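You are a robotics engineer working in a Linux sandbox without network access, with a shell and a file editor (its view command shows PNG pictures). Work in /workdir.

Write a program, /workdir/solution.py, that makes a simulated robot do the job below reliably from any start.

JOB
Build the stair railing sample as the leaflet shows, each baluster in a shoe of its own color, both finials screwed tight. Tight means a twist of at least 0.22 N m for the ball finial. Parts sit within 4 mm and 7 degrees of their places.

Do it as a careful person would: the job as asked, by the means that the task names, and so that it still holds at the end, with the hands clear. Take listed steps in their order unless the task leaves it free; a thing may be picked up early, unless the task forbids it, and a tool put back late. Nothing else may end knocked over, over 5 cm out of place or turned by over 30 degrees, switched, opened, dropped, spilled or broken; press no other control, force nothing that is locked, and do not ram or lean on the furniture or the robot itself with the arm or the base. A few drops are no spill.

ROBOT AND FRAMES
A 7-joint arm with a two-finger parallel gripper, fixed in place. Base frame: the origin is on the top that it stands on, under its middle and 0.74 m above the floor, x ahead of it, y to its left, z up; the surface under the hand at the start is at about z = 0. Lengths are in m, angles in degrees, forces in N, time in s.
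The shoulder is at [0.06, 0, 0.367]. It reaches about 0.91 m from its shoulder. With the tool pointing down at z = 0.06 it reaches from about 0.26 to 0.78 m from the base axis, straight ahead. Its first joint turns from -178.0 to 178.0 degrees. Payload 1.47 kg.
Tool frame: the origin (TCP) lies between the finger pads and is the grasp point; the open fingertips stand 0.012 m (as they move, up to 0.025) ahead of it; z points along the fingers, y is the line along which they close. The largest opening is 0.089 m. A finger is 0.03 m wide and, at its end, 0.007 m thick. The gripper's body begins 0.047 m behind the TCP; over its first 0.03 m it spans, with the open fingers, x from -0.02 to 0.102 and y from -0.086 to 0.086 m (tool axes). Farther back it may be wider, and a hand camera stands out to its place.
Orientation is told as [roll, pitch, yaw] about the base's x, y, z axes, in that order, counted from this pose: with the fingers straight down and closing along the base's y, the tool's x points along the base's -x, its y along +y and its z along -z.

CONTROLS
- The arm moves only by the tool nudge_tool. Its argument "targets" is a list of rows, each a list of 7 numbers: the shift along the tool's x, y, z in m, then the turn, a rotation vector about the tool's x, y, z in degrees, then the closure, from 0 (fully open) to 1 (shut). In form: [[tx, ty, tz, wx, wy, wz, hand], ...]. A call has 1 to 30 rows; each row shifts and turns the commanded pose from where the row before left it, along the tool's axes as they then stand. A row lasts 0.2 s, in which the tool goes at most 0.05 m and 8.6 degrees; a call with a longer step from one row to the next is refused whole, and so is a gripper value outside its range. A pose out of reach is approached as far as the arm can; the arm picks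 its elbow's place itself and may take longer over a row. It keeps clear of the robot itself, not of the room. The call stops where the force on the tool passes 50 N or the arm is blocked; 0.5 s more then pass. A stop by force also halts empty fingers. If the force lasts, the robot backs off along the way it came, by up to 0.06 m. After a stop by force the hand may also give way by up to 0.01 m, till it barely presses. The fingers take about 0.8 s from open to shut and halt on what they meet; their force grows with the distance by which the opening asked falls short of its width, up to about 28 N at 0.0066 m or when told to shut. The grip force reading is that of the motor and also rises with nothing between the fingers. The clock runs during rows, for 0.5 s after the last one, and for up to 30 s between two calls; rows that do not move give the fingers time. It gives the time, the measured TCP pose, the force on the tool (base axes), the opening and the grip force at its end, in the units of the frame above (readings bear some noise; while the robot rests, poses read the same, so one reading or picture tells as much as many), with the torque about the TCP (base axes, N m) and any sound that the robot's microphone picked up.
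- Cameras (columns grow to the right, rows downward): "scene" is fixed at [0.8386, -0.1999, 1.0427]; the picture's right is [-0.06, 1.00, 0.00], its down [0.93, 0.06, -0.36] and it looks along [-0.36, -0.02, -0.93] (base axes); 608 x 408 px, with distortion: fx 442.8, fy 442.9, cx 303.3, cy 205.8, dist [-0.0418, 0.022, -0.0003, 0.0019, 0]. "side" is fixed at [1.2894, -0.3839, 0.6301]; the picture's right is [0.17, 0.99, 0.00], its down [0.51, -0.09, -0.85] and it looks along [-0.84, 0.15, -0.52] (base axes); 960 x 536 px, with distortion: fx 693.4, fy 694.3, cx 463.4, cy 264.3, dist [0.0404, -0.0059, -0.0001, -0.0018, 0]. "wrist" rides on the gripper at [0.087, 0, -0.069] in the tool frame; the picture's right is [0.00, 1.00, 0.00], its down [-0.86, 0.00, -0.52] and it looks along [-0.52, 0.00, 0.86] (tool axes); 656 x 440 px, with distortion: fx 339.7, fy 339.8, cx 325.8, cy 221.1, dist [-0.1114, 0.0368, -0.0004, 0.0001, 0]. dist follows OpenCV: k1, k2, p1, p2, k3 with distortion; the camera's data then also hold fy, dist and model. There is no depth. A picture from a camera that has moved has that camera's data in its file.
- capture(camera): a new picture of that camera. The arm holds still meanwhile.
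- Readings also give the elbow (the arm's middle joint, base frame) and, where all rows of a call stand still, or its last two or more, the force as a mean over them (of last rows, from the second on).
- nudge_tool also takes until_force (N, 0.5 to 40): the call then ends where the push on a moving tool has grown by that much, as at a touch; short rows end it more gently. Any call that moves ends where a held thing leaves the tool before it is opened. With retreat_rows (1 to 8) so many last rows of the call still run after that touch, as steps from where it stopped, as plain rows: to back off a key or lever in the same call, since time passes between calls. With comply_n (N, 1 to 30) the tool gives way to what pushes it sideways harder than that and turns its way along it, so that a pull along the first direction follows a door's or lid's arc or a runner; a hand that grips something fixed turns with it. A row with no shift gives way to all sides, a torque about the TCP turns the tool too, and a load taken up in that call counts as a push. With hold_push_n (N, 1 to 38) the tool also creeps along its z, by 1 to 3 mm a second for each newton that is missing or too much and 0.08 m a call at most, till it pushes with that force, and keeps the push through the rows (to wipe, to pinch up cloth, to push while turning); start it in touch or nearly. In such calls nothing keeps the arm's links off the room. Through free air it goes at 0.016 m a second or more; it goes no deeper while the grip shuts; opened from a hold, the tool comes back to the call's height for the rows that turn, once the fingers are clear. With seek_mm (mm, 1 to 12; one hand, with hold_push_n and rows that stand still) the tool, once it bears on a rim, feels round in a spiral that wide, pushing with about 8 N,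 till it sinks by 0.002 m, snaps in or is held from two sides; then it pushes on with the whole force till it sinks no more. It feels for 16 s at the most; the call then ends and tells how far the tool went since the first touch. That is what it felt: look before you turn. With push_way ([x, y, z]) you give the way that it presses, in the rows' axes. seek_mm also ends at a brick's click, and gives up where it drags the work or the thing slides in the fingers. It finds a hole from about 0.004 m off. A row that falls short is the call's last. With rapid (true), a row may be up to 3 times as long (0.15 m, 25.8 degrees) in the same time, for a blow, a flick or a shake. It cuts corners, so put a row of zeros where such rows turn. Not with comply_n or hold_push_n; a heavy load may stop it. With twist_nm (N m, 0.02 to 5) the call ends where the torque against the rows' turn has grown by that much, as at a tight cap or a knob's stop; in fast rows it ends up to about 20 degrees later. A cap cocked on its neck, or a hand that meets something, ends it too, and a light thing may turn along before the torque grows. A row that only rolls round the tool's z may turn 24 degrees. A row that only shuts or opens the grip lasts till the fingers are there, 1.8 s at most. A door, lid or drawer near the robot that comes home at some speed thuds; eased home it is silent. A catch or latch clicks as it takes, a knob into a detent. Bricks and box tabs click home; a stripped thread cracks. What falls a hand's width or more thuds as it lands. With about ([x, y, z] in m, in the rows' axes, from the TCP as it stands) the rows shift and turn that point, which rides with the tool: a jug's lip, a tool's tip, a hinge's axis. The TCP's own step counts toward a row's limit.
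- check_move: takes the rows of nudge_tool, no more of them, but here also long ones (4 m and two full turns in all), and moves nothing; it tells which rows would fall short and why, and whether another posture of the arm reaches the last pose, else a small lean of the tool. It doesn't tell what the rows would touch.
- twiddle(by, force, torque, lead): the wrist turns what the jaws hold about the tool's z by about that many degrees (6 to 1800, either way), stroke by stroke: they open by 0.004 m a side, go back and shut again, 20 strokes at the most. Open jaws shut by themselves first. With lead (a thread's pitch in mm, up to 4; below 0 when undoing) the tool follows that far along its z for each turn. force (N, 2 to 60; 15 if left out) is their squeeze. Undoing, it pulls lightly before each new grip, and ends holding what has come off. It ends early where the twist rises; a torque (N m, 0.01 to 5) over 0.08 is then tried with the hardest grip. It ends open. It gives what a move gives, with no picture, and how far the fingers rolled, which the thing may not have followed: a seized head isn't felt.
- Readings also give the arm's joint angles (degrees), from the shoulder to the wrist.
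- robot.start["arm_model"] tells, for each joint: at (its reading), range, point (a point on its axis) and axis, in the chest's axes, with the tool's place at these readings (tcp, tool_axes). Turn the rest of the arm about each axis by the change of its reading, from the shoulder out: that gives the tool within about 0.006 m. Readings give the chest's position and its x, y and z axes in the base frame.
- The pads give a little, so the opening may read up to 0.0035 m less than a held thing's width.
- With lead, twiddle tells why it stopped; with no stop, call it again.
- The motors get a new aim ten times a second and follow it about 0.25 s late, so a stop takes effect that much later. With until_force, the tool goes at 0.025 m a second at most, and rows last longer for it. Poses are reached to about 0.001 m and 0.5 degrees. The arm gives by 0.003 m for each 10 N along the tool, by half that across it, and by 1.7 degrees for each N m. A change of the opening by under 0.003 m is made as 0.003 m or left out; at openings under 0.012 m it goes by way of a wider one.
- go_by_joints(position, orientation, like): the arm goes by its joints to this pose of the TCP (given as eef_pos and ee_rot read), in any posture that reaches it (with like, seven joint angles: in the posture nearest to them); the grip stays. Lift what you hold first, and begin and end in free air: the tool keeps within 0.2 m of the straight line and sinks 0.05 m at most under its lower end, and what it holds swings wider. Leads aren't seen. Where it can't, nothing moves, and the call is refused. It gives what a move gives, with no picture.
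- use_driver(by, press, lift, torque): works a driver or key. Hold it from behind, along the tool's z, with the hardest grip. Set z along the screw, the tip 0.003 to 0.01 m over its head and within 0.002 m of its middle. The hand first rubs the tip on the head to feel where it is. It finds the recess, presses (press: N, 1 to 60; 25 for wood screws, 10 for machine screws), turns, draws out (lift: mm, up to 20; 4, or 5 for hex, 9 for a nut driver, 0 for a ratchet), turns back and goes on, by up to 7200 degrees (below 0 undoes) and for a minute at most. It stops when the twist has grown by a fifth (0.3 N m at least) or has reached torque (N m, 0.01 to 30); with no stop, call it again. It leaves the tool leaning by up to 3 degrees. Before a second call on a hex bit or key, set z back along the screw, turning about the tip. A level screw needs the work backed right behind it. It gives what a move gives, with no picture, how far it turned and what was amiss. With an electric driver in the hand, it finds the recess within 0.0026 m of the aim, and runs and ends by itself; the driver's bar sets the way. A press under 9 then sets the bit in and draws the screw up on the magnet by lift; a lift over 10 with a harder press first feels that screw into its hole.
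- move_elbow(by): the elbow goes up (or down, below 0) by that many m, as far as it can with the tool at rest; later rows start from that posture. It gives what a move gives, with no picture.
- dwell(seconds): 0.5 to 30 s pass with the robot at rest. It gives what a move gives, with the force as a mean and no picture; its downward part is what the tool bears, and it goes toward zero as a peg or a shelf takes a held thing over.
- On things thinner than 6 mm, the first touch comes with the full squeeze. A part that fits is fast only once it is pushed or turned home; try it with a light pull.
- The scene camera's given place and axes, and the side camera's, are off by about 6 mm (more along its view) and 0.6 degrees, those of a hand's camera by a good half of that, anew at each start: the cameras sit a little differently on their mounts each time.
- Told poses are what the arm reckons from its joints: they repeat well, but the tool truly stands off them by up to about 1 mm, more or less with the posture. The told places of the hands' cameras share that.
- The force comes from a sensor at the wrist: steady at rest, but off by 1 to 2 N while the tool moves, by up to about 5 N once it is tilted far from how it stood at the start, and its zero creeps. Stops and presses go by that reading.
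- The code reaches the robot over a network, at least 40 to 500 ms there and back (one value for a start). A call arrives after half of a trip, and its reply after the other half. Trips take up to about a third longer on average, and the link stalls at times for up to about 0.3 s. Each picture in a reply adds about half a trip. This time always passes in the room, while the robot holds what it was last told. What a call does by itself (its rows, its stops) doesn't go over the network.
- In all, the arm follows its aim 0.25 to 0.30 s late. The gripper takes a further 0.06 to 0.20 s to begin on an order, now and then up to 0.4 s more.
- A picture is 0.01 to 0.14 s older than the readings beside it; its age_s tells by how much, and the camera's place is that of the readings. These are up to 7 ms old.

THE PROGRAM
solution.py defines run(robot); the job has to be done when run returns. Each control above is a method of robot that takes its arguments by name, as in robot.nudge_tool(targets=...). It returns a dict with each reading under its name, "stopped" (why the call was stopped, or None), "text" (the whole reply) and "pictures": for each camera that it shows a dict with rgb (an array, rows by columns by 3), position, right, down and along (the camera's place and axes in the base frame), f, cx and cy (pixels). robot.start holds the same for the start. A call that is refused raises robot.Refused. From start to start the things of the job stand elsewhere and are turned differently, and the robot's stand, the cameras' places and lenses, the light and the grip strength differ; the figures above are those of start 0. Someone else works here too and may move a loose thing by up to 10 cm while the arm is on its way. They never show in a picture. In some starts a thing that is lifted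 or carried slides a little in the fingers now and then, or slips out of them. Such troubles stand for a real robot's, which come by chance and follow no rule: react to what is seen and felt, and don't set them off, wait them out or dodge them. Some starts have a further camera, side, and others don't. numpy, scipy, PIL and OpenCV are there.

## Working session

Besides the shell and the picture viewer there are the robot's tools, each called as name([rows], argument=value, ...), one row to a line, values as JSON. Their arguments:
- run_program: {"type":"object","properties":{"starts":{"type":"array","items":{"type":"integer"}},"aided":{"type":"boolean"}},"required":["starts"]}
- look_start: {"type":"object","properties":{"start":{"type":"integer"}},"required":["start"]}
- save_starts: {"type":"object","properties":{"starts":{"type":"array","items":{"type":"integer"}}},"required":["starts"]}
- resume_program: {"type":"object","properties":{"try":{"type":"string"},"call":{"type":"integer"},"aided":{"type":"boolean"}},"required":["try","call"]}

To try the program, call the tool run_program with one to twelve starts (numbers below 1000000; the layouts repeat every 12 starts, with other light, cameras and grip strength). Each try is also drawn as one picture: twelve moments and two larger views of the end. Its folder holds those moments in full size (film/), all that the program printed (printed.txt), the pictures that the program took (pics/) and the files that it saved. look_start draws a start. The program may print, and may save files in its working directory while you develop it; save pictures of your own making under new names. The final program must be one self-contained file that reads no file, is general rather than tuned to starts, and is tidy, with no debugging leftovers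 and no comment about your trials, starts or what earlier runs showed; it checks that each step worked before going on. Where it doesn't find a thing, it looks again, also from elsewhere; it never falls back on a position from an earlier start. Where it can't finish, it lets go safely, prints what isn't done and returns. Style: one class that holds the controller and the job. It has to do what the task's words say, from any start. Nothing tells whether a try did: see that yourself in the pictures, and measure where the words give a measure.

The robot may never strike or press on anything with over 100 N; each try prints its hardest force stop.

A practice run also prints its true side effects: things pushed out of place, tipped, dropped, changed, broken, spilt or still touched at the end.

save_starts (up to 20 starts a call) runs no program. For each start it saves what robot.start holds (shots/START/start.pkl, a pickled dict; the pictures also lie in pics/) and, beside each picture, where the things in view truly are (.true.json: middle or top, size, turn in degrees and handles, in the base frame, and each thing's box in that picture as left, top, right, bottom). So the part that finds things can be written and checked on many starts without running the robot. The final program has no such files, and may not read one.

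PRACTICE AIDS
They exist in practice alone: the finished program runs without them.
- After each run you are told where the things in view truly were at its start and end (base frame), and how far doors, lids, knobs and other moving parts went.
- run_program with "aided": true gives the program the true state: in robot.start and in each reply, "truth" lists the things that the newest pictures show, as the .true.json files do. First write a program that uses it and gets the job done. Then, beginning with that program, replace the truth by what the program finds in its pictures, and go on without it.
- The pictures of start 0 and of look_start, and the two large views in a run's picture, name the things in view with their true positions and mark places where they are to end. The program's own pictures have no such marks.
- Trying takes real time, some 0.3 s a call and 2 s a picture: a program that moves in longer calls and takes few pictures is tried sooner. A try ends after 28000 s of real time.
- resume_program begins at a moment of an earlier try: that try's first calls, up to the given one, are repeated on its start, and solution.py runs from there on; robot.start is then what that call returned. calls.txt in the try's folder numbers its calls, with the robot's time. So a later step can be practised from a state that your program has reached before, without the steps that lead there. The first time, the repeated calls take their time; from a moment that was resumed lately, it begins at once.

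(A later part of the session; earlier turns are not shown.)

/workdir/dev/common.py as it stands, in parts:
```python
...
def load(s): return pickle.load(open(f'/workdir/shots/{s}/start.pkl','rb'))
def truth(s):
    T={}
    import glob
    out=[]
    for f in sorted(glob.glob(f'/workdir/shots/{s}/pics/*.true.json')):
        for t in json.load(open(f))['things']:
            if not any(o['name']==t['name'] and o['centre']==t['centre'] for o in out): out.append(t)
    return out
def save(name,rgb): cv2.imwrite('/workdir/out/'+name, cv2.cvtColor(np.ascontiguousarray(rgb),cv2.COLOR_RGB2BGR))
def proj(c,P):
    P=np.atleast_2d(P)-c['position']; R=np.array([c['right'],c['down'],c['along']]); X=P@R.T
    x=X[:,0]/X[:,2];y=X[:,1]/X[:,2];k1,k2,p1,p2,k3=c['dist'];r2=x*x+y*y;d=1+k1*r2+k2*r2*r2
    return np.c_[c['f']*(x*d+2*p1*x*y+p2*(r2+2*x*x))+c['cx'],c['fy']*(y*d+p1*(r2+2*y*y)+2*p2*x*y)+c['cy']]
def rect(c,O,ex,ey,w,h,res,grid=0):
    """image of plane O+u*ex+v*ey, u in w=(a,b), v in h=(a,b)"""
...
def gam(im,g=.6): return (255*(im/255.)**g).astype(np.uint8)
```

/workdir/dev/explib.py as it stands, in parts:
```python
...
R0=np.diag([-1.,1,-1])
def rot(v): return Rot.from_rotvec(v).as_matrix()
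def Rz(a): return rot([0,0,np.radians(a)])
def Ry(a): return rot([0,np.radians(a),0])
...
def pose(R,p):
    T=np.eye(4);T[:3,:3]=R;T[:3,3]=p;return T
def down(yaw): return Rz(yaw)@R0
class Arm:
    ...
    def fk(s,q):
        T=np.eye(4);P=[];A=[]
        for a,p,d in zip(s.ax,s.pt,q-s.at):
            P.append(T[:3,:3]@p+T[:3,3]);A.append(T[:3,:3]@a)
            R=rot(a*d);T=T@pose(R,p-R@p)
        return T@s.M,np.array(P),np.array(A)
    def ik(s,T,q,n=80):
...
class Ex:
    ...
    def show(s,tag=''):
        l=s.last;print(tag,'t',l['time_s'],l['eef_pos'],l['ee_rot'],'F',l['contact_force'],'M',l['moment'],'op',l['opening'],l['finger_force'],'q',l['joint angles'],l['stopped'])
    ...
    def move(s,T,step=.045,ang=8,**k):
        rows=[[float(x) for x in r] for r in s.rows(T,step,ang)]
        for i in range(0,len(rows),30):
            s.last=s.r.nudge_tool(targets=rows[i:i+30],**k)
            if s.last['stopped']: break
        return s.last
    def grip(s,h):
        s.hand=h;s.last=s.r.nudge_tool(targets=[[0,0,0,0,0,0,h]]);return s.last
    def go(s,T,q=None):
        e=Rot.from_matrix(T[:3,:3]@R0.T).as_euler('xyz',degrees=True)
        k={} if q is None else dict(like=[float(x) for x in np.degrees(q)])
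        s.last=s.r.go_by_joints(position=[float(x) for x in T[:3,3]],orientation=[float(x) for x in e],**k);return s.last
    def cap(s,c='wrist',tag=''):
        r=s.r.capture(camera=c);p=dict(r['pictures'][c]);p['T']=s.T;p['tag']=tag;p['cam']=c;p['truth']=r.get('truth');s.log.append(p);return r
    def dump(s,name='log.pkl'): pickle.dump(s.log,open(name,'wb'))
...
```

View /workdir/out/a.png

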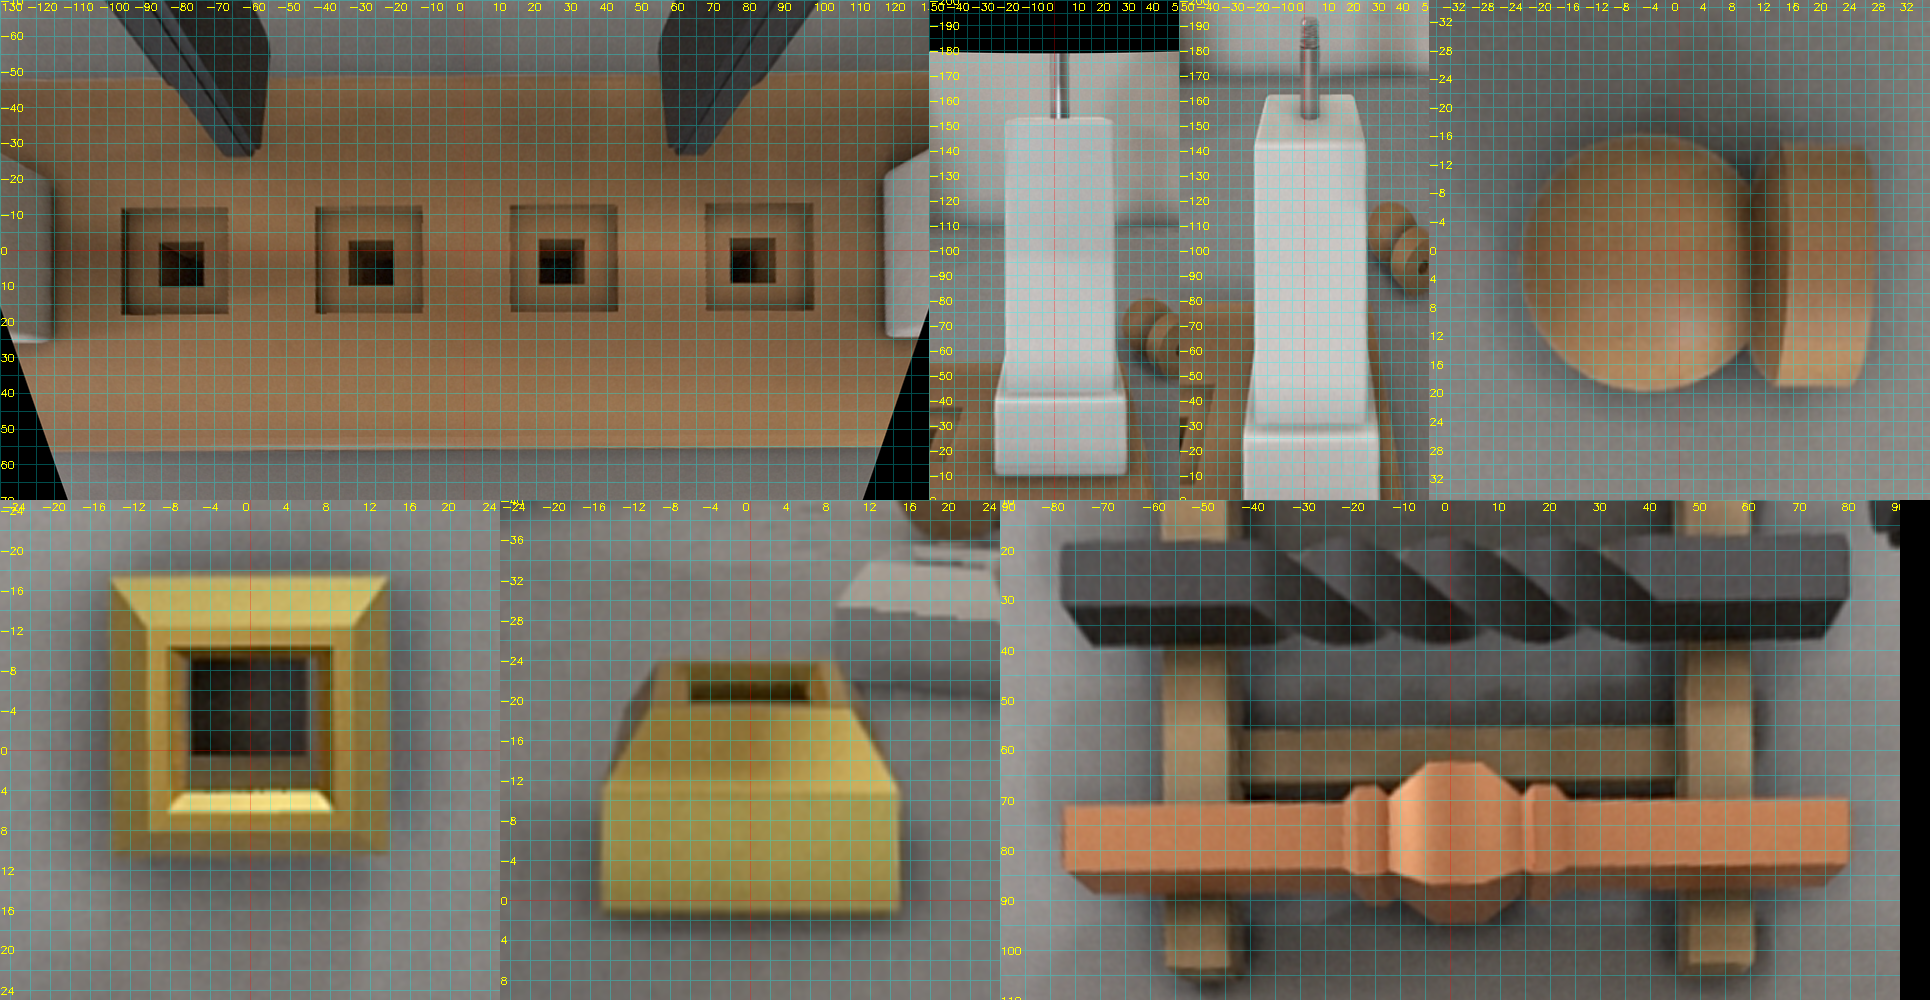

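```bash
cd /workdir/dev; cat > m2.py <<'E'
from common import *
from explib import *
from scipy.optimize import least_squares
from scipy.ndimage import map_coordinates
import sys
def delta(d): return pose(rot(d[3:]),d[:3])
def camT(c): return pose(np.array([c['right'],c['down'],c['along']]).T,c['position'])
def pj(c,C,P):
    return proj(dict(c,position=C[:3,3],right=C[:3,0],down=C[:3,1],along=C[:3,2]),P)
def sq(h,z,cx=0,n=6,hy=None):
    hy=hy or h
    t=(np.arange(n)+.5)/n*1.6-.8;P=[];Q=[]
    for s in (-1,1):
        P+=[np.c_[cx+t*h,t*0+s*hy,t*0+z],np.c_[cx+t*0+s*h,t*hy,t*0+z]];Q+=[np.tile([1.,0,0],(n,1)),np.tile([0,1.,0],(n,1))]
    return np.vstack(P),np.vstack(Q)
def hits(c,uv,n,reach):
    if 'lab' not in c: c['lab']=cv2.GaussianBlur(c['rgb'].astype(np.float32),(0,0),.6)
    s=np.arange(-reach-1,reach+1.01,.25);t=np.c_[-n[:,1],n[:,0]];pr=0
    for k in (-1,0,1):
        g=((uv+k*t)[:,None]+s[None,:,None]*n[:,None]).astype(np.float32)
        pr=pr+cv2.remap(c['lab'],g[...,0],g[...,1],cv2.INTER_CUBIC)/3
    G=np.linalg.norm(pr[:,4:]-pr[:,:-4],axis=2);s=s[2:-2]
    pk=np.zeros_like(G);pk[:,1:-1]=np.where((G[:,1:-1]>=G[:,2:])&(G[:,1:-1]>=G[:,:-2]),G[:,1:-1],0)
    i=np.clip((pk*np.exp(-.5*(s/reach)**2)).argmax(1),1,len(s)-2);r=np.arange(len(i))
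    a,b,d=G[r,i-1],G[r,i],G[r,i+1];off=s[i]+.25*np.clip(.5*(a-d)/np.minimum(a-2*b+d,-1e-6),-1,1)
    ok=(uv[:,0]>8)&(uv[:,0]<648)&(uv[:,1]>8)&(uv[:,1]<432)&~((uv[:,1]>270)&(abs(abs(uv[:,0]-326)-190)<80))
    return uv+off[:,None]*n,np.clip(pk[r,i]/20,0,1)*ok
def fit(items,x0,sig,reaches=(12,8,5,3,2,2)):
    names=list(x0);x=np.array([x0[k] for k in names],float);xs=x.copy();S=np.array([sig[k] for k in names])
    def pts(x):
        d=dict(zip(names,x));dc=delta(np.array([d['c%d'%i] for i in range(6)]));o=[]
        for c,m in items:
            C=camT(c)@dc;P,Q,V=m(d,C[:3,3]);uv=pj(c,C,P);t=pj(c,C,P+Q*1e-4)-uv;t/=np.linalg.norm(t,axis=1)[:,None];o.append((uv,np.c_[-t[:,1],t[:,0]],V))
        return o
    for reach in reaches:
        H=[hits(c,uv,n,reach)+(n,V) for (c,m),(uv,n,V) in zip(items,pts(x))]
        def res(y): return np.concatenate([((uv-h)*n).sum(1)*w*V for (uv,_,_),(h,w,n,V) in zip(pts(y*S+xs),H)]+[y*.3])
        r=least_squares(res,(x-xs)/S,loss='cauchy',f_scale=reach/5,max_nfev=15);x=r.x*S+xs
    print('med res',np.median(abs(r.fun[r.fun!=0])))
    return dict(zip(names,x)),pts(x)
def W(d,k,z=0): return pose(rot([0,0,d[k+'a']]),[d[k+'x'],d[k+'y'],z])
def place(T,L):
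    P=np.vstack([l[0] for l in L]);Q=np.vstack([l[1] for l in L]);V=np.concatenate([l[2]*np.ones(len(l[0])) if len(l)>2 else np.ones(len(l[0])) for l in L])
    return P@T[:3,:3].T+T[:3,3],Q@T[:3,:3].T,V
def local(T,p): return T[:3,:3].T@(p-T[:3,3])
def rbox(c,h,r,cam,axes=(0,1,2),n=12):
    L=[];c=np.array(c);h=np.array(h);t=(np.arange(n)+.5)/n*1.8-.9
    for a in axes:
        b,e=(a+1)%3,(a+2)%3
        for sb in (-1,1):
            for se in (-1,1):
                o=c.copy();o[b]+=sb*(h[b]-r);o[e]+=se*(h[e]-r);v=(cam-o)[[b,e]];D=np.hypot(*v);th=np.arctan2(v[1],v[0])
                best=None
                for sg in (-1,1):
                    an=th+sg*np.arccos(np.clip(r/D,-1,1));nn=np.array([np.cos(an),np.sin(an)]);sc=min(nn[0]*sb,nn[1]*se)
                    if best is None or sc>best[0]: best=(sc,nn)
                o[[b,e]]+=r*best[1];P=np.tile(o,(n,1));P[:,a]+=t*(h[a]-r);L.append((P,np.tile(np.eye(3)[a],(n,1)),float(best[0]>=0)))
    return L
def tread(d,cam,full=False):
    T=W(d,'t');L=[];cl=local(T,cam)
    for i in range(4):
        x=(i-1.5)*d['pitch'];L+=[sq(d['pocket']/2,d['top'],x),sq(d['hole']/2,d['top']-d['depth'],x,4)]
    L+=[l+() if l[0][0,2]>.015 else (l[0],l[1],0.) for l in rbox([0,d['ty0'],d['top']/2],[d['tl']/2,d['tw']/2,d['top']/2],d['tr'],cl,(0,))]
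    if full:
      for s in (-1,1):
        L+=rbox([s*d['px'],0,d['ph']-.04],[d['pw']/2,d['pw']/2,.04],.002,cl,(2,),8)
        L+=[l if l[0][0,2]>.14 else (l[0],l[1],0.) for l in rbox([s*d['px'],0,d['ph']-.04],[d['pw']/2,d['pw']/2,.04],.002,cl,(0,1),5)]
        L+=rbox([s*d['px'],0,.175],[d['sd']/2,d['sd']/2,.019],d['sd']/2,cl,(2,),6)
    return place(T,L)
def shoe(d,cam):
    T=W(d,'s');cl=local(T,cam);L=[sq(d['mouth']/2,d['sh']),sq(d['stop']/2,d['sh']),sq(d['sw']/2,d['sm'])]
    P,Q=sq(d['sw']/2,0);n=np.where(abs(P[:,:2])>d['sw']/2-1e-5,np.sign(P[:,:2]),0);L.append((P,Q,1.*(((cl[:2]-P[:,:2])*n).sum(1)>.02)))
    P,Q=sq(d['sw']/2,d['sm']);L[2]=(P,Q,1.*((((cl[:2]-P[:,:2])*n).sum(1)*.85+(cl[2]-P[:,2])*.5)>0))
    L.append(sq(d['shole']/2,d['sh']-d['sch'])+(float(cl[2]>.1),))
    return place(T,L)
if __name__=='__main__':
    L=pickle.load(open('../runs/004_start2/log.pkl','rb'));D={l['tag']:l for l in L}
    x0=dict(tx=.457,ty=-.174,ta=np.radians(137.2),sx=.373,sy=.099,sa=np.radians(-49),pitch=.055,pocket=.031,hole=.0132,top=.03,depth=.003,tl=.35,tw=.11,tr=.006,ty0=0,px=.1425,pw=.042,ph=.152,sd=.008,mouth=.0165,stop=.0205,sh=.02,sw=.03,sm=.012,shole=.013,sch=.002,c0=0,c1=-.002,c2=0,c3=0,c4=0,c5=0)
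    sig={k:.003 for k in x0};sig.update(ta=.01,sa=.02,c3=.007,c4=.007,c5=.007,sh=1e-5,sw=1e-5)
    items=[(D[t],tread) for t in ('t0','t1','t3','t4','t5')]
    x,_=fit(items,x0,{k:(v if k[0]=='c' or k in('tx','ty','ta') else 1e-5) for k,v in sig.items()},(10,8,6,4))
    x,_=fit(items,x,sig,(4,3,2))
    items=[(D[t],lambda d,c:tread(d,c,True)) for t in ('t0','t1','t3','t4','t5','post','post2')]+[(D[t],shoe) for t in ('s0','s1','s2','s3')]
    x,pts=fit(items,x,sig,(6,4,3,2,2))
    print({k:round(float(v)*1000,2) for k,v in x.items()}); pickle.dump(x,open('x2.pkl','wb'))
    ims=[]
    for (c,m),(uv,n,V) in zip(items,pts):
        if c['tag'] not in ('t0','t3','t4','post','s1','s2'): continue
        im=cv2.resize(c['rgb'],None,fx=3,fy=3,interpolation=cv2.INTER_CUBIC)
        for p in uv[V>0]: 
            if abs(p).max()<3000: cv2.circle(im,tuple(((p+.5)*3-.5).round().astype(int).tolist()),1,(0,255,0),-1)
        ims.append(im[460:860,684:1284] if c['tag'] in('s1','s2','t4') else cv2.resize(im,(600,400),interpolation=cv2.INTER_AREA))
    save('a.png',np.vstack([np.hstack(ims[:3]),np.hstack(ims[3:])]))
E
time python3 m2.py
```

```text
med res 0.22656068973963678
med res 0.17629812230145175
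med res 0.1750775809827457
{'tx': 457.61, 'ty': -173.54, 'ta': 2394.49, 'sx': 373.62, 'sy': 99.08, 'sa': -851.33, 'pitch': 56.04, 'pocket': 30.94, 'hole': 13.22, 'top': 30.21, 'depth': 2.99, 'tl': 350.0, 'tw': 110.57, 'tr': 5.19, 'ty0': 0.11, 'px': 141.85, 'pw': 40.04, 'ph': 156.1, 'sd': 7.77, 'mouth': 17.03, 'stop': 17.03, 'sh': 20.0, 'sw': 30.0, 'sm': 12.76, 'shole': 17.06, 'sch': 0.13, 'c0': -0.08, 'c1': 0.76, 'c2': -2.93, 'c3': -6.6, 'c4': 3.49, 'c5': 3.16}
real	0m28.176s
user	0m36.660s
sys	0m0.156s
```

View /workdir/out/a.png

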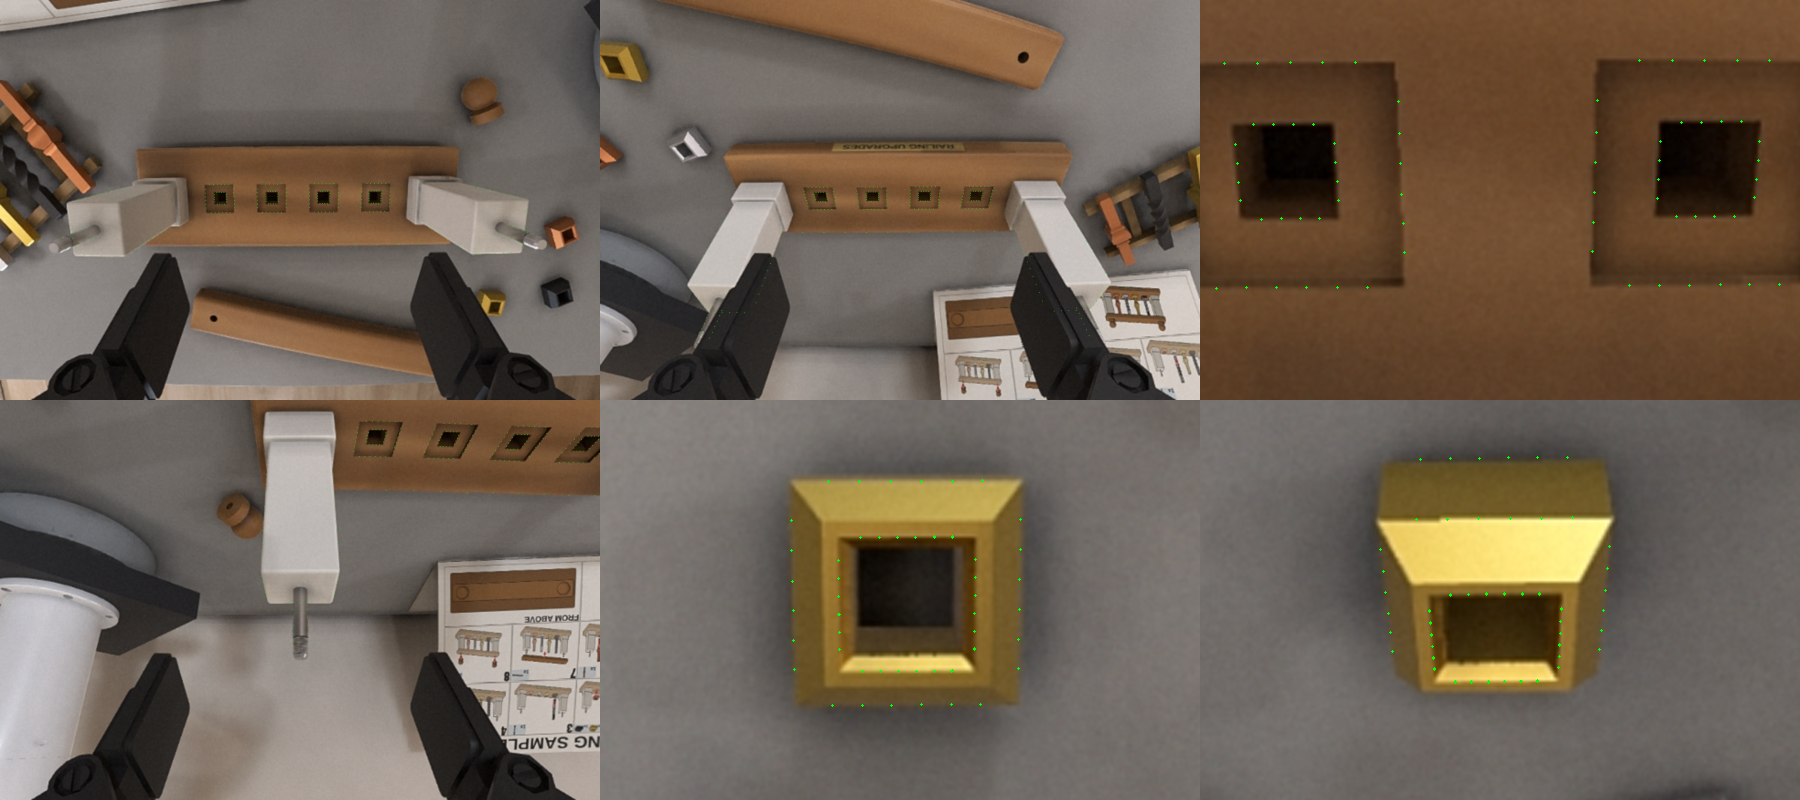

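```bash
cd /workdir/dev; cat > m3.py <<'E'
from common import *
from explib import *
TR={3:(.494,-.170,140),7:(.405,-.22,132)}
ims=[]
z=np.array([0,0,1.])
for s in (1,5,9,10):
    t=[t for t in truth(s) if t['name']=='stair tread'][0]
    c=load(s)['pictures']['scene'];c['rgb']=gam(c['rgb'],.8)
    u=Rz(t['yaw'])@[1,0,0];v=Rz(t['yaw'])@[0,1,0]
    ims.append(rect(c,t['centre'][:2]+[0],u,-v,(-.65,.75),(-.55,.4),.0022,.05))
p=[]
for s in (7,11):
    c=load(s)['pictures']['scene'];c['rgb']=gam(c['rgb'],.6)
    p.append(rect(c,[0,0,.1],np.array([0,1.,0]),np.array([1.,0,0]),(-.25,.25),(-.25,.25),.00116,.025)[:432])
save('a.png',np.vstack([np.hstack([ims[0],ims[1],p[0]]),np.hstack([ims[2],ims[3],p[1]])]))
E
python3 m3.py
```

```text
(no output)
```

View /workdir/out/a.png

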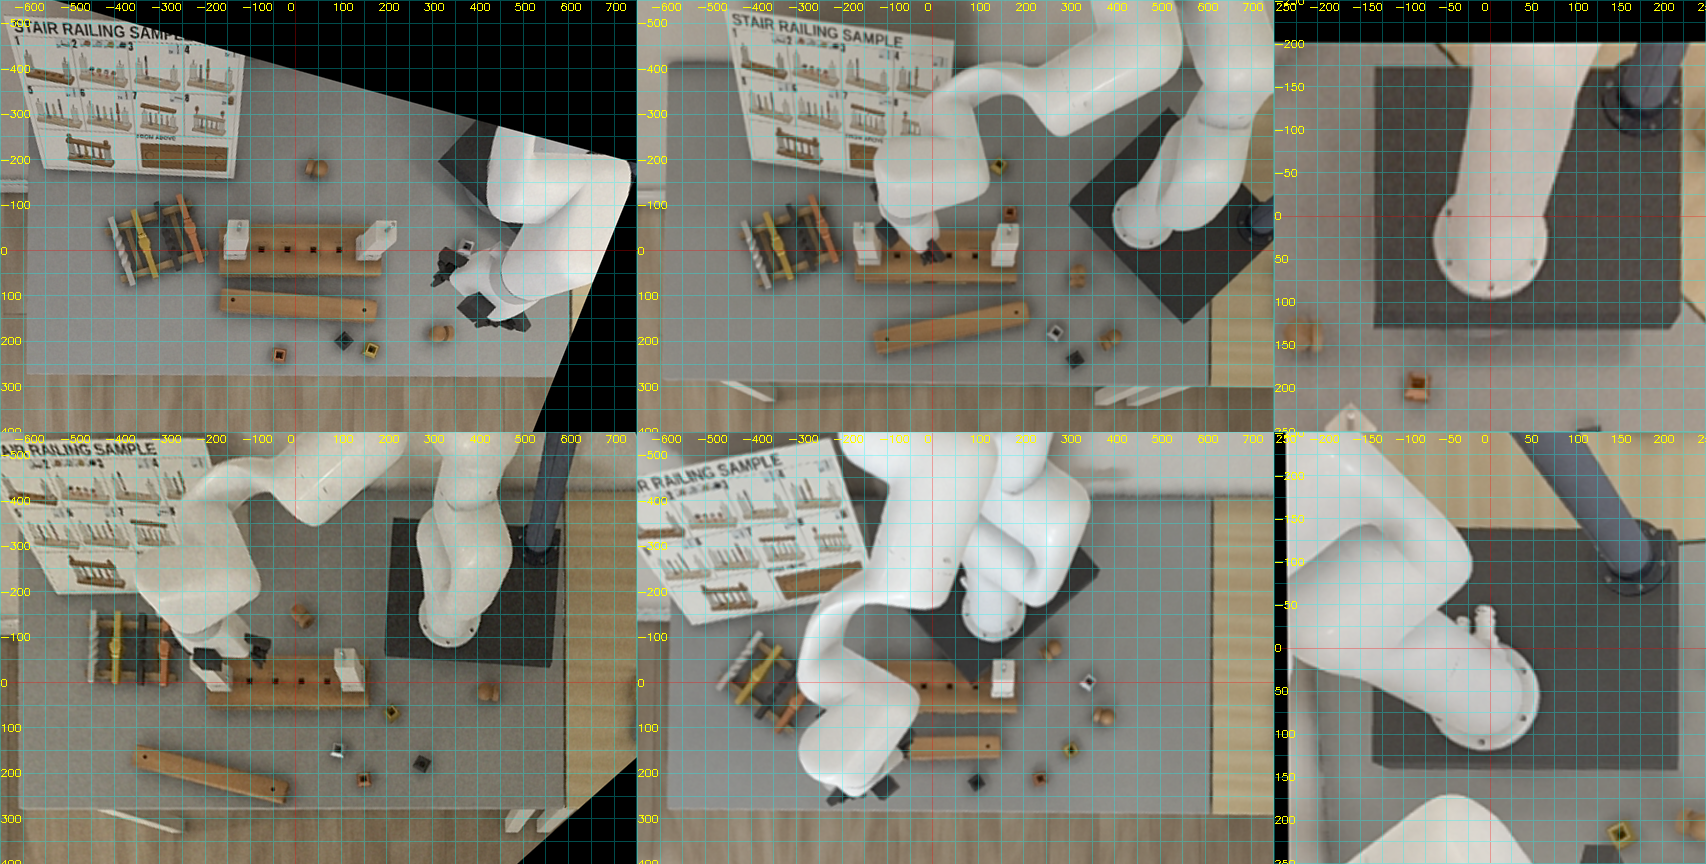

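```bash
cd /workdir/dev; cat > m4.py <<'E'
from common import *
from explib import *
import itertools
out=[]
def draw(s,cam,box,k):
    c=load(s)['pictures'][cam];im=cv2.resize(gam(c['rgb'],.6),None,fx=k,fy=k,interpolation=cv2.INTER_CUBIC)
    for z,col in ((.1,(0,255,0)),):
        P=np.array([[-.14,-.14,z],[.14,-.14,z],[.14,.22,z],[-.14,.22,z]])
        cv2.polylines(im,[((proj(c,P)+.5)*k).astype(np.int32)],True,col,1)
        a=np.linspace(0,6.3,40);P=np.c_[.06+.063*np.cos(a),.063*np.sin(a),a*0+z]
        cv2.polylines(im,[((proj(c,P)+.5)*k).astype(np.int32)],True,col,1)
    t=[t for t in truth(s) if t['name']=='stair tread'][0];u=Rz(t['yaw'])@[1,0,0]
    for x in (-.084,-.028,.028,.084):
        p=np.array(t['centre'][:2]+[.03])+u*x
        cv2.polylines(im,[((proj(c,np.array([p,p+[0,0,.07]]))+.5)*k).astype(np.int32)],False,(255,0,0),1)
    return im[box[1]*k:box[3]*k,box[0]*k:box[2]*k]
a=draw(10,'side',(450,170,790,380),3);b=draw(10,'scene',(270,110,440,236),5)
save('a.png',np.hstack([a,b]))
E
python3 m4.py
```

```text
(no output)
```

View /workdir/out/a.png

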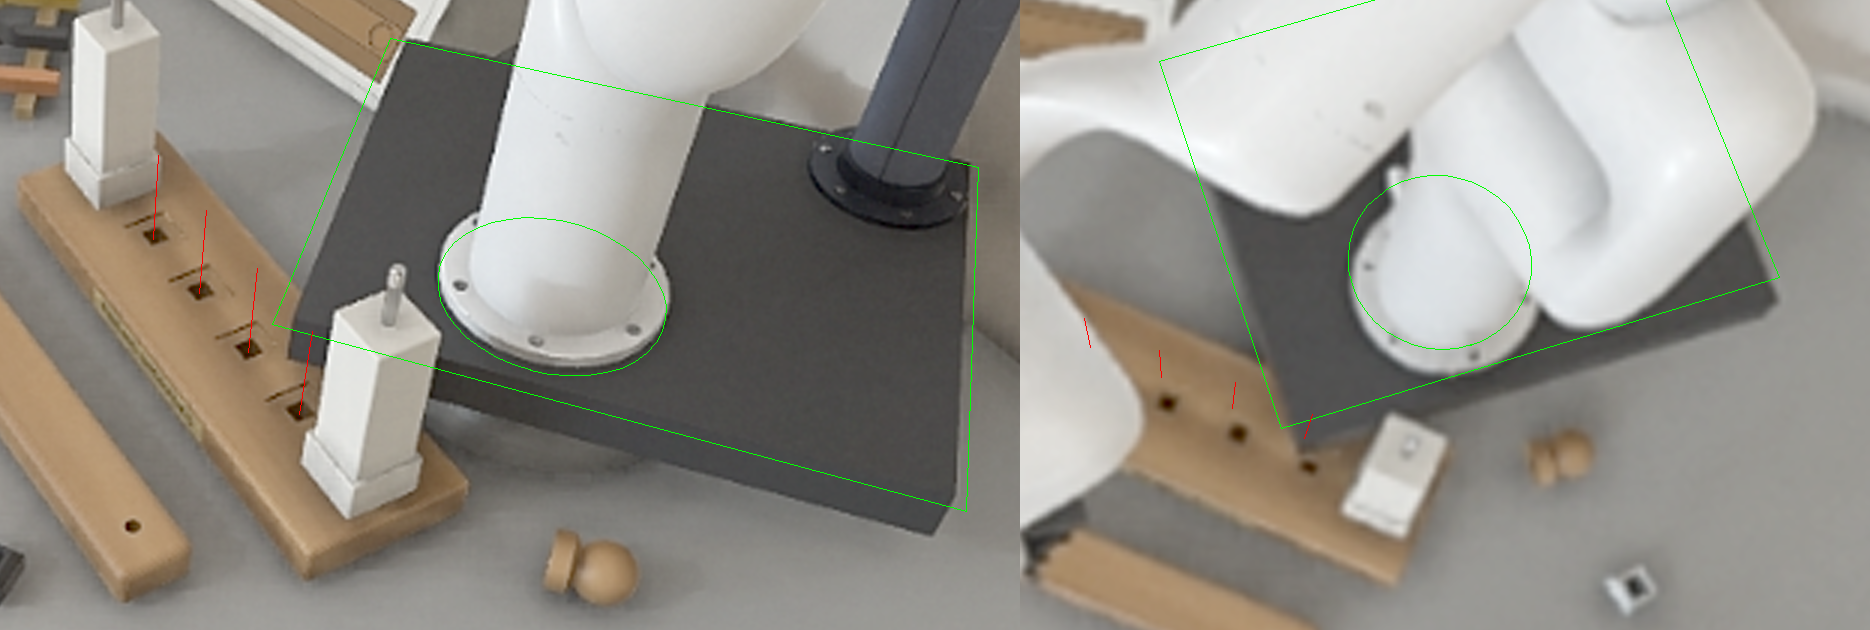

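```bash
cd /workdir; cat > solution.py <<'E'
import sys,os,time
sys.path.insert(0,'/workdir/dev')
from explib import *
def run(robot):
    e=Ex(robot)
    def pred(T):
        q=e.q;C=e.T;w=Rot.from_matrix(C[:3,:3].T@T[:3,:3]).as_rotvec()
        for f in np.linspace(0,1,30)[1:]:
            q=e.arm.ik(pose(C[:3,:3]@rot(w*f),C[:3,3]+f*(T[:3,3]-C[:3,3])),q)
            if q is None: return None
        return np.degrees(q).round(1).tolist()
    def mv(T,tag='',**k):
        p=pred(T);e.move(T,**k);e.show(tag);print('   pred',p, T[:3,3].round(4))
    def chk(T):
        C=e.T;w=Rot.from_matrix(C[:3,:3].T@T[:3,:3]).as_rotvec()
        r=robot.check_move(targets=[[float(x) for x in list(C[:3,:3].T@(T[:3,3]-C[:3,3]))+list(np.degrees(w))]+[e.hand]]);print('check',T[:3,3],r['text'])
    e.grip(1)
    c=np.array([.082,-.181,0]);u=Rz(49)@[1,0,0];v=Rz(49)@[0,1,0]
    p=c-u*.215
    T=pose(down(-131-10),p+[0,0,.3]);q=e.arm.ik(T,e.q);print(np.degrees(q).round(1));e.go(T,q);e.show('go')
    T=pose(down(-131),p-u*.0+v*-.03+[0,0,.3]);mv(T)
    T=pose(Rz(-131)@Ry(-25)@R0,p+u*.01-v*.04+[0,0,.3]);
    T=pose(Rz(-131)@Ry(25)@R0,p-v*.04+[0,0,.3]);mv(T)
    T[2,3]=.037;mv(T,until_force=4)
    T[:3,3]+=u*.03;mv(T,step=.003,until_force=14)
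    T=e.T;T[:3,3]-=u*.015;mv(T)
    T[2,3]=.3;mv(T)
    T=pose(down(-170),[.3,-.2,.33]);mv(T)
    T=pose(down(-130),[.25,.2,.3]);mv(T)
    for p in ([.1,.2,.2],[.1,.2,.14],[.1,.2,.11],[.1,.2,.06],[.19,.2,.06]):
        chk(pose(down(-130),p))
    e.cap('side');e.dump()
E
```

```text
(no output)
```

run_program(starts=[10])

```text
start 10: the program crashed; ended at 2 s after 1 calls; force stops 0; side effects: none; picture: runs/005_start10/film.png
truly, at the start (base frame, m): black baluster shoe middle [0.296, -0.251, 0.01], turned -6.0 degrees; black twisted baluster middle [-0.139, -0.448, 0.018], turned 12.0 degrees; gold baluster shoe middle [0.375, -0.049, 0.01], turned -101.0 degrees; gold knuckle baluster middle [-0.19, -0.459, 0.018], turned 12.0 degrees; silver baluster shoe middle [0.288, 0.078, 0.01], turned -78.0 degrees; silver twisted baluster middle [-0.241, -0.47, 0.018], turned 12.0 degrees; copper baluster shoe middle [0.379, -0.14, 0.01], turned -27.0 degrees; copper knuckle baluster middle [-0.089, -0.437, 0.018], turned 12.0 degrees; oak handrail middle [0.163, -0.291, 0.014], turned 51.0 degrees; ball finial middle [0.182, 0.061, 0.018], turned -90.0 degrees; ball finial middle [0.367, 0.055, 0.018], turned -147.0 degrees; stair tread middle [0.082, -0.181, 0.098], turned 49.0 degrees
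truly, at the end (base frame, m): black baluster shoe middle [0.296, -0.251, 0.01], turned -6.0 degrees; black twisted baluster middle [-0.139, -0.448, 0.018], turned 12.0 degrees; gold baluster shoe middle [0.375, -0.049, 0.01], turned -101.0 degrees; gold knuckle baluster middle [-0.19, -0.459, 0.018], turned 12.0 degrees; silver baluster shoe middle [0.288, 0.078, 0.01], turned -78.0 degrees; silver twisted baluster middle [-0.241, -0.47, 0.018], turned 12.0 degrees; copper baluster shoe middle [0.379, -0.14, 0.01], turned -27.0 degrees; copper knuckle baluster middle [-0.089, -0.437, 0.018], turned 12.0 degrees; oak handrail middle [0.163, -0.291, 0.014], turned 51.0 degrees; ball finial middle [0.182, 0.061, 0.018], turned -90.0 degrees; ball finial middle [0.367, 0.055, 0.018], turned -147.0 degrees; stair tread middle [0.082, -0.181, 0.098], turned 49.0 degrees
AttributeError: 'NoneType' object has no attribute 'degrees'

The above exception was the direct cause of the following exception:

Traceback (most recent call last):
  File "solution.py", line 20, in run
    T=pose(down(-131-10),p+[0,0,.3]);q=e.arm.ik(T,e.q);print(np.degrees(q).round(1));e.go(T,q);e.show('go')
                                                             ~~~~~~~~~~^^^
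TypeError: loop of ufunc does not support argument 0 of type NoneType which has no callable degrees method
```

```bash
cd /workdir/dev; python3 -c "
from common import *
from explib import *
A=Arm(load(0)['arm_model']);T,P,X=A.fk(np.zeros(7));print(T.round(4));print(P.round(4));print(X.round(3))
# how does nudge pick the elbow? compare with least-norm tracking
import re
rows=[]
for l in open('../runs/004_start2/printed.txt'):
    m=re.findall(r'\[([^\]]*)\]',l);rows.append((l.split()[0],np.radians(eval(m[4]))))
for (a,qa),(b,qb) in zip(rows,rows[1:]):
    if b not in ('t4','t5','post2','s1','s2','s3','f1','b1','b2'): continue
    C=A.fk(qa)[0];T=A.fk(qb)[0];w=Rot.from_matrix(C[:3,:3].T@T[:3,:3]).as_rotvec();q=qa
    for f in np.linspace(0,1,40)[1:]:
        q=A.ik(pose(C[:3,:3]@rot(w*f),C[:3,3]+f*(T[:3,3]-C[:3,3])),q)
        if q is None: break
    print(b,np.degrees(qa).round(),'->',np.degrees(qb).round(),'pred',None if q is None else np.degrees(q).round())
"
```

```text
[[-1.0000e+00  1.0000e-04  1.0000e-04 -4.0700e-02]
 [-1.0000e-04 -1.0000e+00 -1.0000e-04  0.0000e+00]
 [ 1.0000e-04 -1.0000e-04  1.0000e+00  1.2493e+00]
 [ 0.0000e+00  0.0000e+00  0.0000e+00  1.0000e+00]]
[[ 6.0000e-02  0.0000e+00  3.6700e-01]
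 [ 6.0000e-02  0.0000e+00  3.6700e-01]
 [ 6.0100e-02 -0.0000e+00  6.6000e-01]
 [ 1.1260e-01  1.0000e-04  6.6000e-01]
 [ 3.5100e-02  1.0000e-04  1.0025e+00]
 [ 3.5100e-02  1.0000e-04  1.0025e+00]
 [-4.0800e-02  0.0000e+00  1.0995e+00]]
[[ 0.  0.  1.]
 [-0.  1.  0.]
 [-0. -0.  1.]
 [-0.  1.  0.]
 [ 0. -0.  1.]
 [-0.  1. -0.]
 [ 0. -0.  1.]]
t4 [-16.  13.   9. 117. -11.  56. -48.] -> [-45.  24.  15. 139.  17.  16. -95.] pred [-46.  24.  16. 139.  16.  16. -94.]
t5 [-45.  24.  15. 139.  17.  16. -95.] -> [ -2.  26. -14. 127. -17.  38. -47.] pred [ -3.  26. -14. 127. -18.  38. -47.]
post2 [  9.   2.  -3. 134. -22.  72. -28.] -> [ 10.  14.  -2. 133. -22.  60. -24.] pred [ 10.  14.  -2. 133. -22.  60. -24.]
s1 [-15. -12.  36. 152.  16.  34. -34.] -> [  14.   18.    2.  153.  141.   13. -165.] pred [  12.   18.    5.  153.  142.   12. -167.]
s2 [  14.   18.    2.  153.  141.   13. -165.] -> [ -14.   51.   48.  118.  128.  -53. -152.] pred [  -8.   47.   40.  117.  135.  -49. -158.]
s3 [ -14.   51.   48.  118.  128.  -53. -152.] -> [   5.   80.   44.   71.  133.  -92. -165.] pred [   5.   80.   44.   71.  133.  -92. -165.]
f1 [ -44.   11.  104.  140.  156.  -42. -101.] -> [ 52.  31.  45. 165.  83. -42.  14.] pred [-48. -29. 136. 151. 175.  -9. -83.]
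b1 [ -5.  56. -57.  78.  52.  70. 114.] -> [-28.  84. -50.  20.  46.  88. 137.] pred [-26.  82. -51.  25.  47.  86. 136.]
b2 [-28.  84. -50.  20.  46.  88. 137.] -> [-23.  81. -41.  39.  60.  58. 124.] pred [-37.  96. -43.   3.  56.  67. 137.]
```

```bash
mkdir -p /workdir/dev/parts; cd /workdir/dev; cat > parts/10_geom.py <<'E'

# ---------------------------------------------------------------- poses

EX, EY, EZ = np.eye(3)


def pose(rotation=None, position=(0, 0, 0)):
    """4 x 4 pose, or a stack of them."""
    rotation = np.eye(3) if rotation is None else np.asarray(rotation)
    position = np.asarray(position, float)
    out = np.zeros(np.broadcast_shapes(rotation.shape[:-2], position.shape[:-1]) + (4, 4))
    out[..., :3, :3], out[..., :3, 3], out[..., 3, 3] = rotation, position, 1
    return out


def spin(axis, angle):
    """Rotation matrices about axis 0, 1 or 2 (radians)."""
    angle = np.asarray(angle, float)
    out = np.zeros(angle.shape + (3, 3))
    i, j = (axis + 1) % 3, (axis + 2) % 3
    out[..., axis, axis] = 1
    out[..., i, i] = out[..., j, j] = np.cos(angle)
    out[..., j, i] = np.sin(angle)
    out[..., i, j] = -np.sin(angle)
    return out


def shift(x=0.0, y=0.0, z=0.0):
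    return pose(None, np.stack(np.broadcast_arrays(x, y, z), -1))


def turn(axis, degrees):
    return pose(spin(axis, np.radians(degrees)))


def twist(vector):
    """Pose from a shift and a rotation vector."""
    return pose(Rotation.from_rotvec(vector[3:]).as_matrix(), vector[:3])


def untwist(frame):
    return np.r_[frame[:3, 3], Rotation.from_matrix(frame[:3, :3]).as_rotvec()]


def carry(frames, points):
    """Points given in each frame, expressed in the frames' parent."""
    return points @ np.swapaxes(frames[..., :3, :3], -1, -2) + frames[..., None, :3, 3]


def blend(a, b, share):
    return pose(a[:3, :3] @ Rotation.from_rotvec(untwist(inv(a) @ b)[3:] * share).as_matrix(),
                a[:3, 3] + share * (b[:3, 3] - a[:3, 3]))


def gap(a, b):
    """Distance (m) and angle (degrees) between two poses."""
    step = untwist(inv(a) @ b)
    return norm(step[:3]), np.degrees(norm(step[3:]))


def heading(frame, axis=0):
    return np.degrees(np.arctan2(frame[1, axis], frame[0, axis]))


def unit(vectors):
    return vectors / np.maximum(norm(vectors, axis=-1, keepdims=True), 1e-12)


def grid(*axes):
    return np.stack(np.meshgrid(*axes, indexing="ij"), -1).reshape(-1, len(axes))

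E
cat > parts/20_kin.py <<'E'

# ---------------------------------------------------------------- the arm

DOWN = turn(1, 180)
SHOULDER = np.array([0.06, 0.0, 0.367])
UPPER_ARM = np.array([0.0525, 0.0, 0.293])
FOREARM = np.array([-0.0775, 0.0, 0.3425])
WRIST_TO_TCP = np.array([-0.076, 0.0, 0.2468])
JOINT_RANGE = np.radians([[-175, 175], [-116, 118], [-175, 175], [-3, 181],
                          [-175, 175], [-95, 178], [-175, 175]])


def forward(joints):
    """Tool poses and the frames of the seven links for a stack of postures."""
    rotation, origin, links = np.eye(3), SHOULDER, []
    for i, offset in enumerate((0, 0, 0, UPPER_ARM, FOREARM, 0, WRIST_TO_TCP)):
        if np.ndim(offset):
            origin = origin + rotation @ offset
        rotation = rotation @ spin(1 if i % 2 else 2, joints[..., i])
        links.append(pose(rotation, origin))
    return links[-1] @ turn(2, 180), links


def jacobian(links):
    """Tool velocity per joint rate; turns count with a lever of 0.3 m."""
    tcp = links[-1][..., :3, 3]
    columns = []
    for i, link in enumerate(links):
        axis = link[..., :3, 1 if i % 2 else 2]
        columns.append(np.concatenate([np.cross(axis, tcp - link[..., :3, 3]), 0.3 * axis], -1))
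    return np.stack(columns, -1)


def postures(tools, step=6.0):
    """All postures that reach each tool pose, sampled over the last joint: (pose index, joints)."""
    q7 = np.radians(np.arange(-168, 169, step))
    index = np.repeat(np.arange(len(tools)), 2 * len(q7))
    side = np.tile(np.repeat([1.0, -1.0], len(q7)), len(tools))
    q7 = np.tile(q7, 2 * len(tools))
    r6 = tools[index, :3, :3] @ spin(2, -q7 - np.pi)
    span = tools[index, :3, 3] - r6 @ WRIST_TO_TCP - SHOULDER
    upper, fore = norm(UPPER_ARM), norm(FOREARM)
    bend = ((span ** 2).sum(1) - upper ** 2 - fore ** 2) / (2 * upper * fore)
    q4 = np.arccos(np.clip(bend, -1, 1)) + np.arcsin(UPPER_ARM[0] / upper) - np.arcsin(FOREARM[0] / fore)
    seen = spin(1, -q4) @ UPPER_ARM + FOREARM
    y6 = r6[:, :, 1]
    flat = span - (span * y6).sum(1, keepdims=True) * y6
    cos = seen[:, 2] / np.maximum(norm(flat, axis=1), 1e-9)
    sin = side * np.sqrt(np.clip(1 - cos ** 2, 0, 1))
    z4 = cos[:, None] * unit(flat) + sin[:, None] * np.cross(y6, unit(flat))
    x4 = (span - seen[:, 2:] * z4) / seen[:, :1]
    r4 = np.stack([x4, np.cross(z4, x4), z4], -1)
    r3, r56 = r4 @ spin(1, -q4), np.swapaxes(r4, 1, 2) @ r6
    joints = np.stack([np.arctan2(r3[:, 1, 2], r3[:, 0, 2]), np.arccos(np.clip(r3[:, 2, 2], -1, 1)),
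                       np.arctan2(r3[:, 2, 1], -r3[:, 2, 0]), q4, np.arctan2(-r56[:, 0, 1], r56[:, 1, 1]),
                       np.arctan2(-r56[:, 2, 0], r56[:, 2, 2]), q7], 1)
    real = (np.abs(bend) < 1) & (np.abs(cos) < 1)
    joints, index = joints[real], index[real]
    mirrored = joints * [1, -1, 1, 1, 1, 1, 1]
    mirrored[:, [0, 2]] -= np.pi * np.sign(mirrored[:, [0, 2]])
    joints, index = np.vstack([joints, mirrored]), np.tile(index, 2)
    inside = joint_margin(joints) > np.radians(6)
    return index[inside], joints[inside]


def joint_margin(joints):
    return np.minimum(joints - JOINT_RANGE[:, 0], JOINT_RANGE[:, 1] - joints).min(-1)


def follow(joints, tools, rounds=5):
    """The least joint change that brings each posture to its tool pose, and whether it gets there."""
    for _ in range(rounds):
        now, links = forward(joints)
        lean = 0.5 * np.cross(now[:, :3, :3], tools[:, :3, :3], axis=1).sum(2)
        error = np.concatenate([tools[:, :3, 3] - now[:, :3, 3], 0.3 * lean], 1)
        rates = jacobian(links)
        back = np.swapaxes(rates, 1, 2)
        change = (back @ np.linalg.solve(rates @ back + 1e-5 * np.eye(6), error[..., None]))[..., 0]
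        joints = joints + change / np.maximum(1, np.abs(change).max(1, keepdims=True) / 0.25)
    return joints, norm(error, axis=1) < 1e-3

E
cat > parts/00_head.py <<'E'
"""Builds the stair railing sample: shoes, balusters, handrail and finials, in the leaflet's order.

Everything is found by fitting the parts' known shapes to camera pictures. The arm's postures and
ways are planned against a box model of what was found, and every step is checked by sight or touch.
"""
import cv2
import numpy as np
from numpy.linalg import inv, norm
from scipy.spatial.transform import Rotation

E
cat > build.sh <<'E'
#!/bin/bash
cd /workdir/dev; cat parts/*.py > sol.py
E
chmod +x build.sh; ./build.sh; cat > t1.py <<'E'
from common import *
from sol import *
import time
q=np.radians(load(0)['joint angles']);T,_=forward(q);print(T.round(4))
t=time.time();i,Q=postures(T[None]);print(len(Q),time.time()-t,abs(forward(Q)[0]-T).max())
for s in range(12):
    tr={t['name']:t for t in truth(s)}
    out=[]
    for n in ('copper knuckle','black twisted','gold knuckle','silver twisted'):
        t=tr[n+' baluster'];B=shift(*t['centre'])@turn(2,t['yaw']+90)  # x along bar
        res=[]
        for ss in (0,.06):
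            G=grid([0,180],np.arange(0,50,2.5),[-1,1],[-45,-30,-20,-10,0,10,20,30,45] if ss==0 else [-25,-12,0,20,45])
            tools=B@turn(2,G[:,0])@shift(ss)@turn(0,G[:,1]*G[:,2])@DOWN@turn(1,G[:,3])@shift(z=-.021)
            i,Q=postures(tools);ok=Q[:,3]>np.radians(36)
            if ok.any():
                k=i[ok][np.argmin(G[i[ok],1]+.2*abs(G[i[ok],3]))];res.append((int(G[k,1]),int(G[k,3])))
            else: res.append(None)
        out.append('%s r=%.3f %s'%(n[:4],np.hypot(t['centre'][0]-.06,t['centre'][1]),res))
    print(s,' | '.join(out))
E
python3 t1.py
```

```text
[[-1.000e+00 -1.700e-03 -4.000e-04  4.512e-01]
 [-1.700e-03  1.000e+00  0.000e+00 -1.034e-01]
 [ 4.000e-04  0.000e+00 -1.000e+00  3.713e-01]
 [ 0.000e+00  0.000e+00  0.000e+00  1.000e+00]]
57 0.0006866455078125 8.571702375670398e-16
0 copp r=0.672 [(0, 0), (0, 0)] | blac r=0.723 [(2, 0), (2, 0)] | gold r=0.774 [(15, 0), (12, 0)] | silv r=0.826 [(30, -10), (30, 0)]
1 copp r=0.672 [(0, 0), (0, 0)] | blac r=0.723 [(2, 0), (2, 0)] | gold r=0.774 [(15, 0), (12, 0)] | silv r=0.826 [(30, -10), (30, 0)]
2 copp r=0.701 [(0, 0), (0, 0)] | blac r=0.744 [(0, -20), (2, 0)] | gold r=0.790 [(10, -30), (7, 20)] | silv r=0.836 [(30, -20), (22, 20)]
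3 copp r=0.706 [(0, 0), (0, 0)] | blac r=0.747 [(0, 20), (0, 0)] | gold r=0.790 [(7, 30), (2, 20)] | silv r=0.833 [(25, 30), (17, 20)]
4 copp r=0.697 [(0, 0), (0, 0)] | blac r=0.740 [(0, 20), (0, 0)] | gold r=0.784 [(7, 30), (2, 20)] | silv r=0.830 [(25, 30), (17, 20)]
5 copp r=0.668 [(0, 0), (0, 0)] | blac r=0.716 [(0, -10), (0, 0)] | gold r=0.765 [(7, -20), (5, 20)] | silv r=0.814 [(25, -10), (22, 0)]
6 copp r=0.640 [(0, 0), (0, 0)] | blac r=0.691 [(0, 0), (0, 0)] | gold r=0.743 [(5, 10), (5, 0)] | silv r=0.793 [(20, 0), (17, 0)]
7 copp r=0.683 [(0, 0), (0, 0)] | blac r=0.733 [(0, -20), (2, 0)] | gold r=0.782 [(15, -10), (15, 0)] | silv r=0.833 [(32, -10), (30, 0)]
8 copp r=0.665 [(0, 0), (0, 0)] | blac r=0.711 [(0, 0), (0, 0)] | gold r=0.760 [(7, 10), (2, 20)] | silv r=0.809 [(22, 10), (20, 0)]
9 copp r=0.619 [(0, 0), (0, 0)] | blac r=0.671 [(0, 0), (0, 0)] | gold r=0.722 [(2, 0), (2, 0)] | silv r=0.773 [(15, 0), (15, 0)]
10 copp r=0.462 [(0, 0), (0, 0)] | blac r=0.490 [(0, 0), (0, 0)] | gold r=0.523 [(0, 0), (0, 0)] | silv r=0.558 [(0, 0), (0, 0)]
11 copp r=0.705 [(0, 0), (0, 0)] | blac r=0.736 [(0, 10), (0, 0)] | gold r=0.769 [(0, 20), (0, 20)] | silv r=0.805 [(0, 45), (0, 20)]
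```

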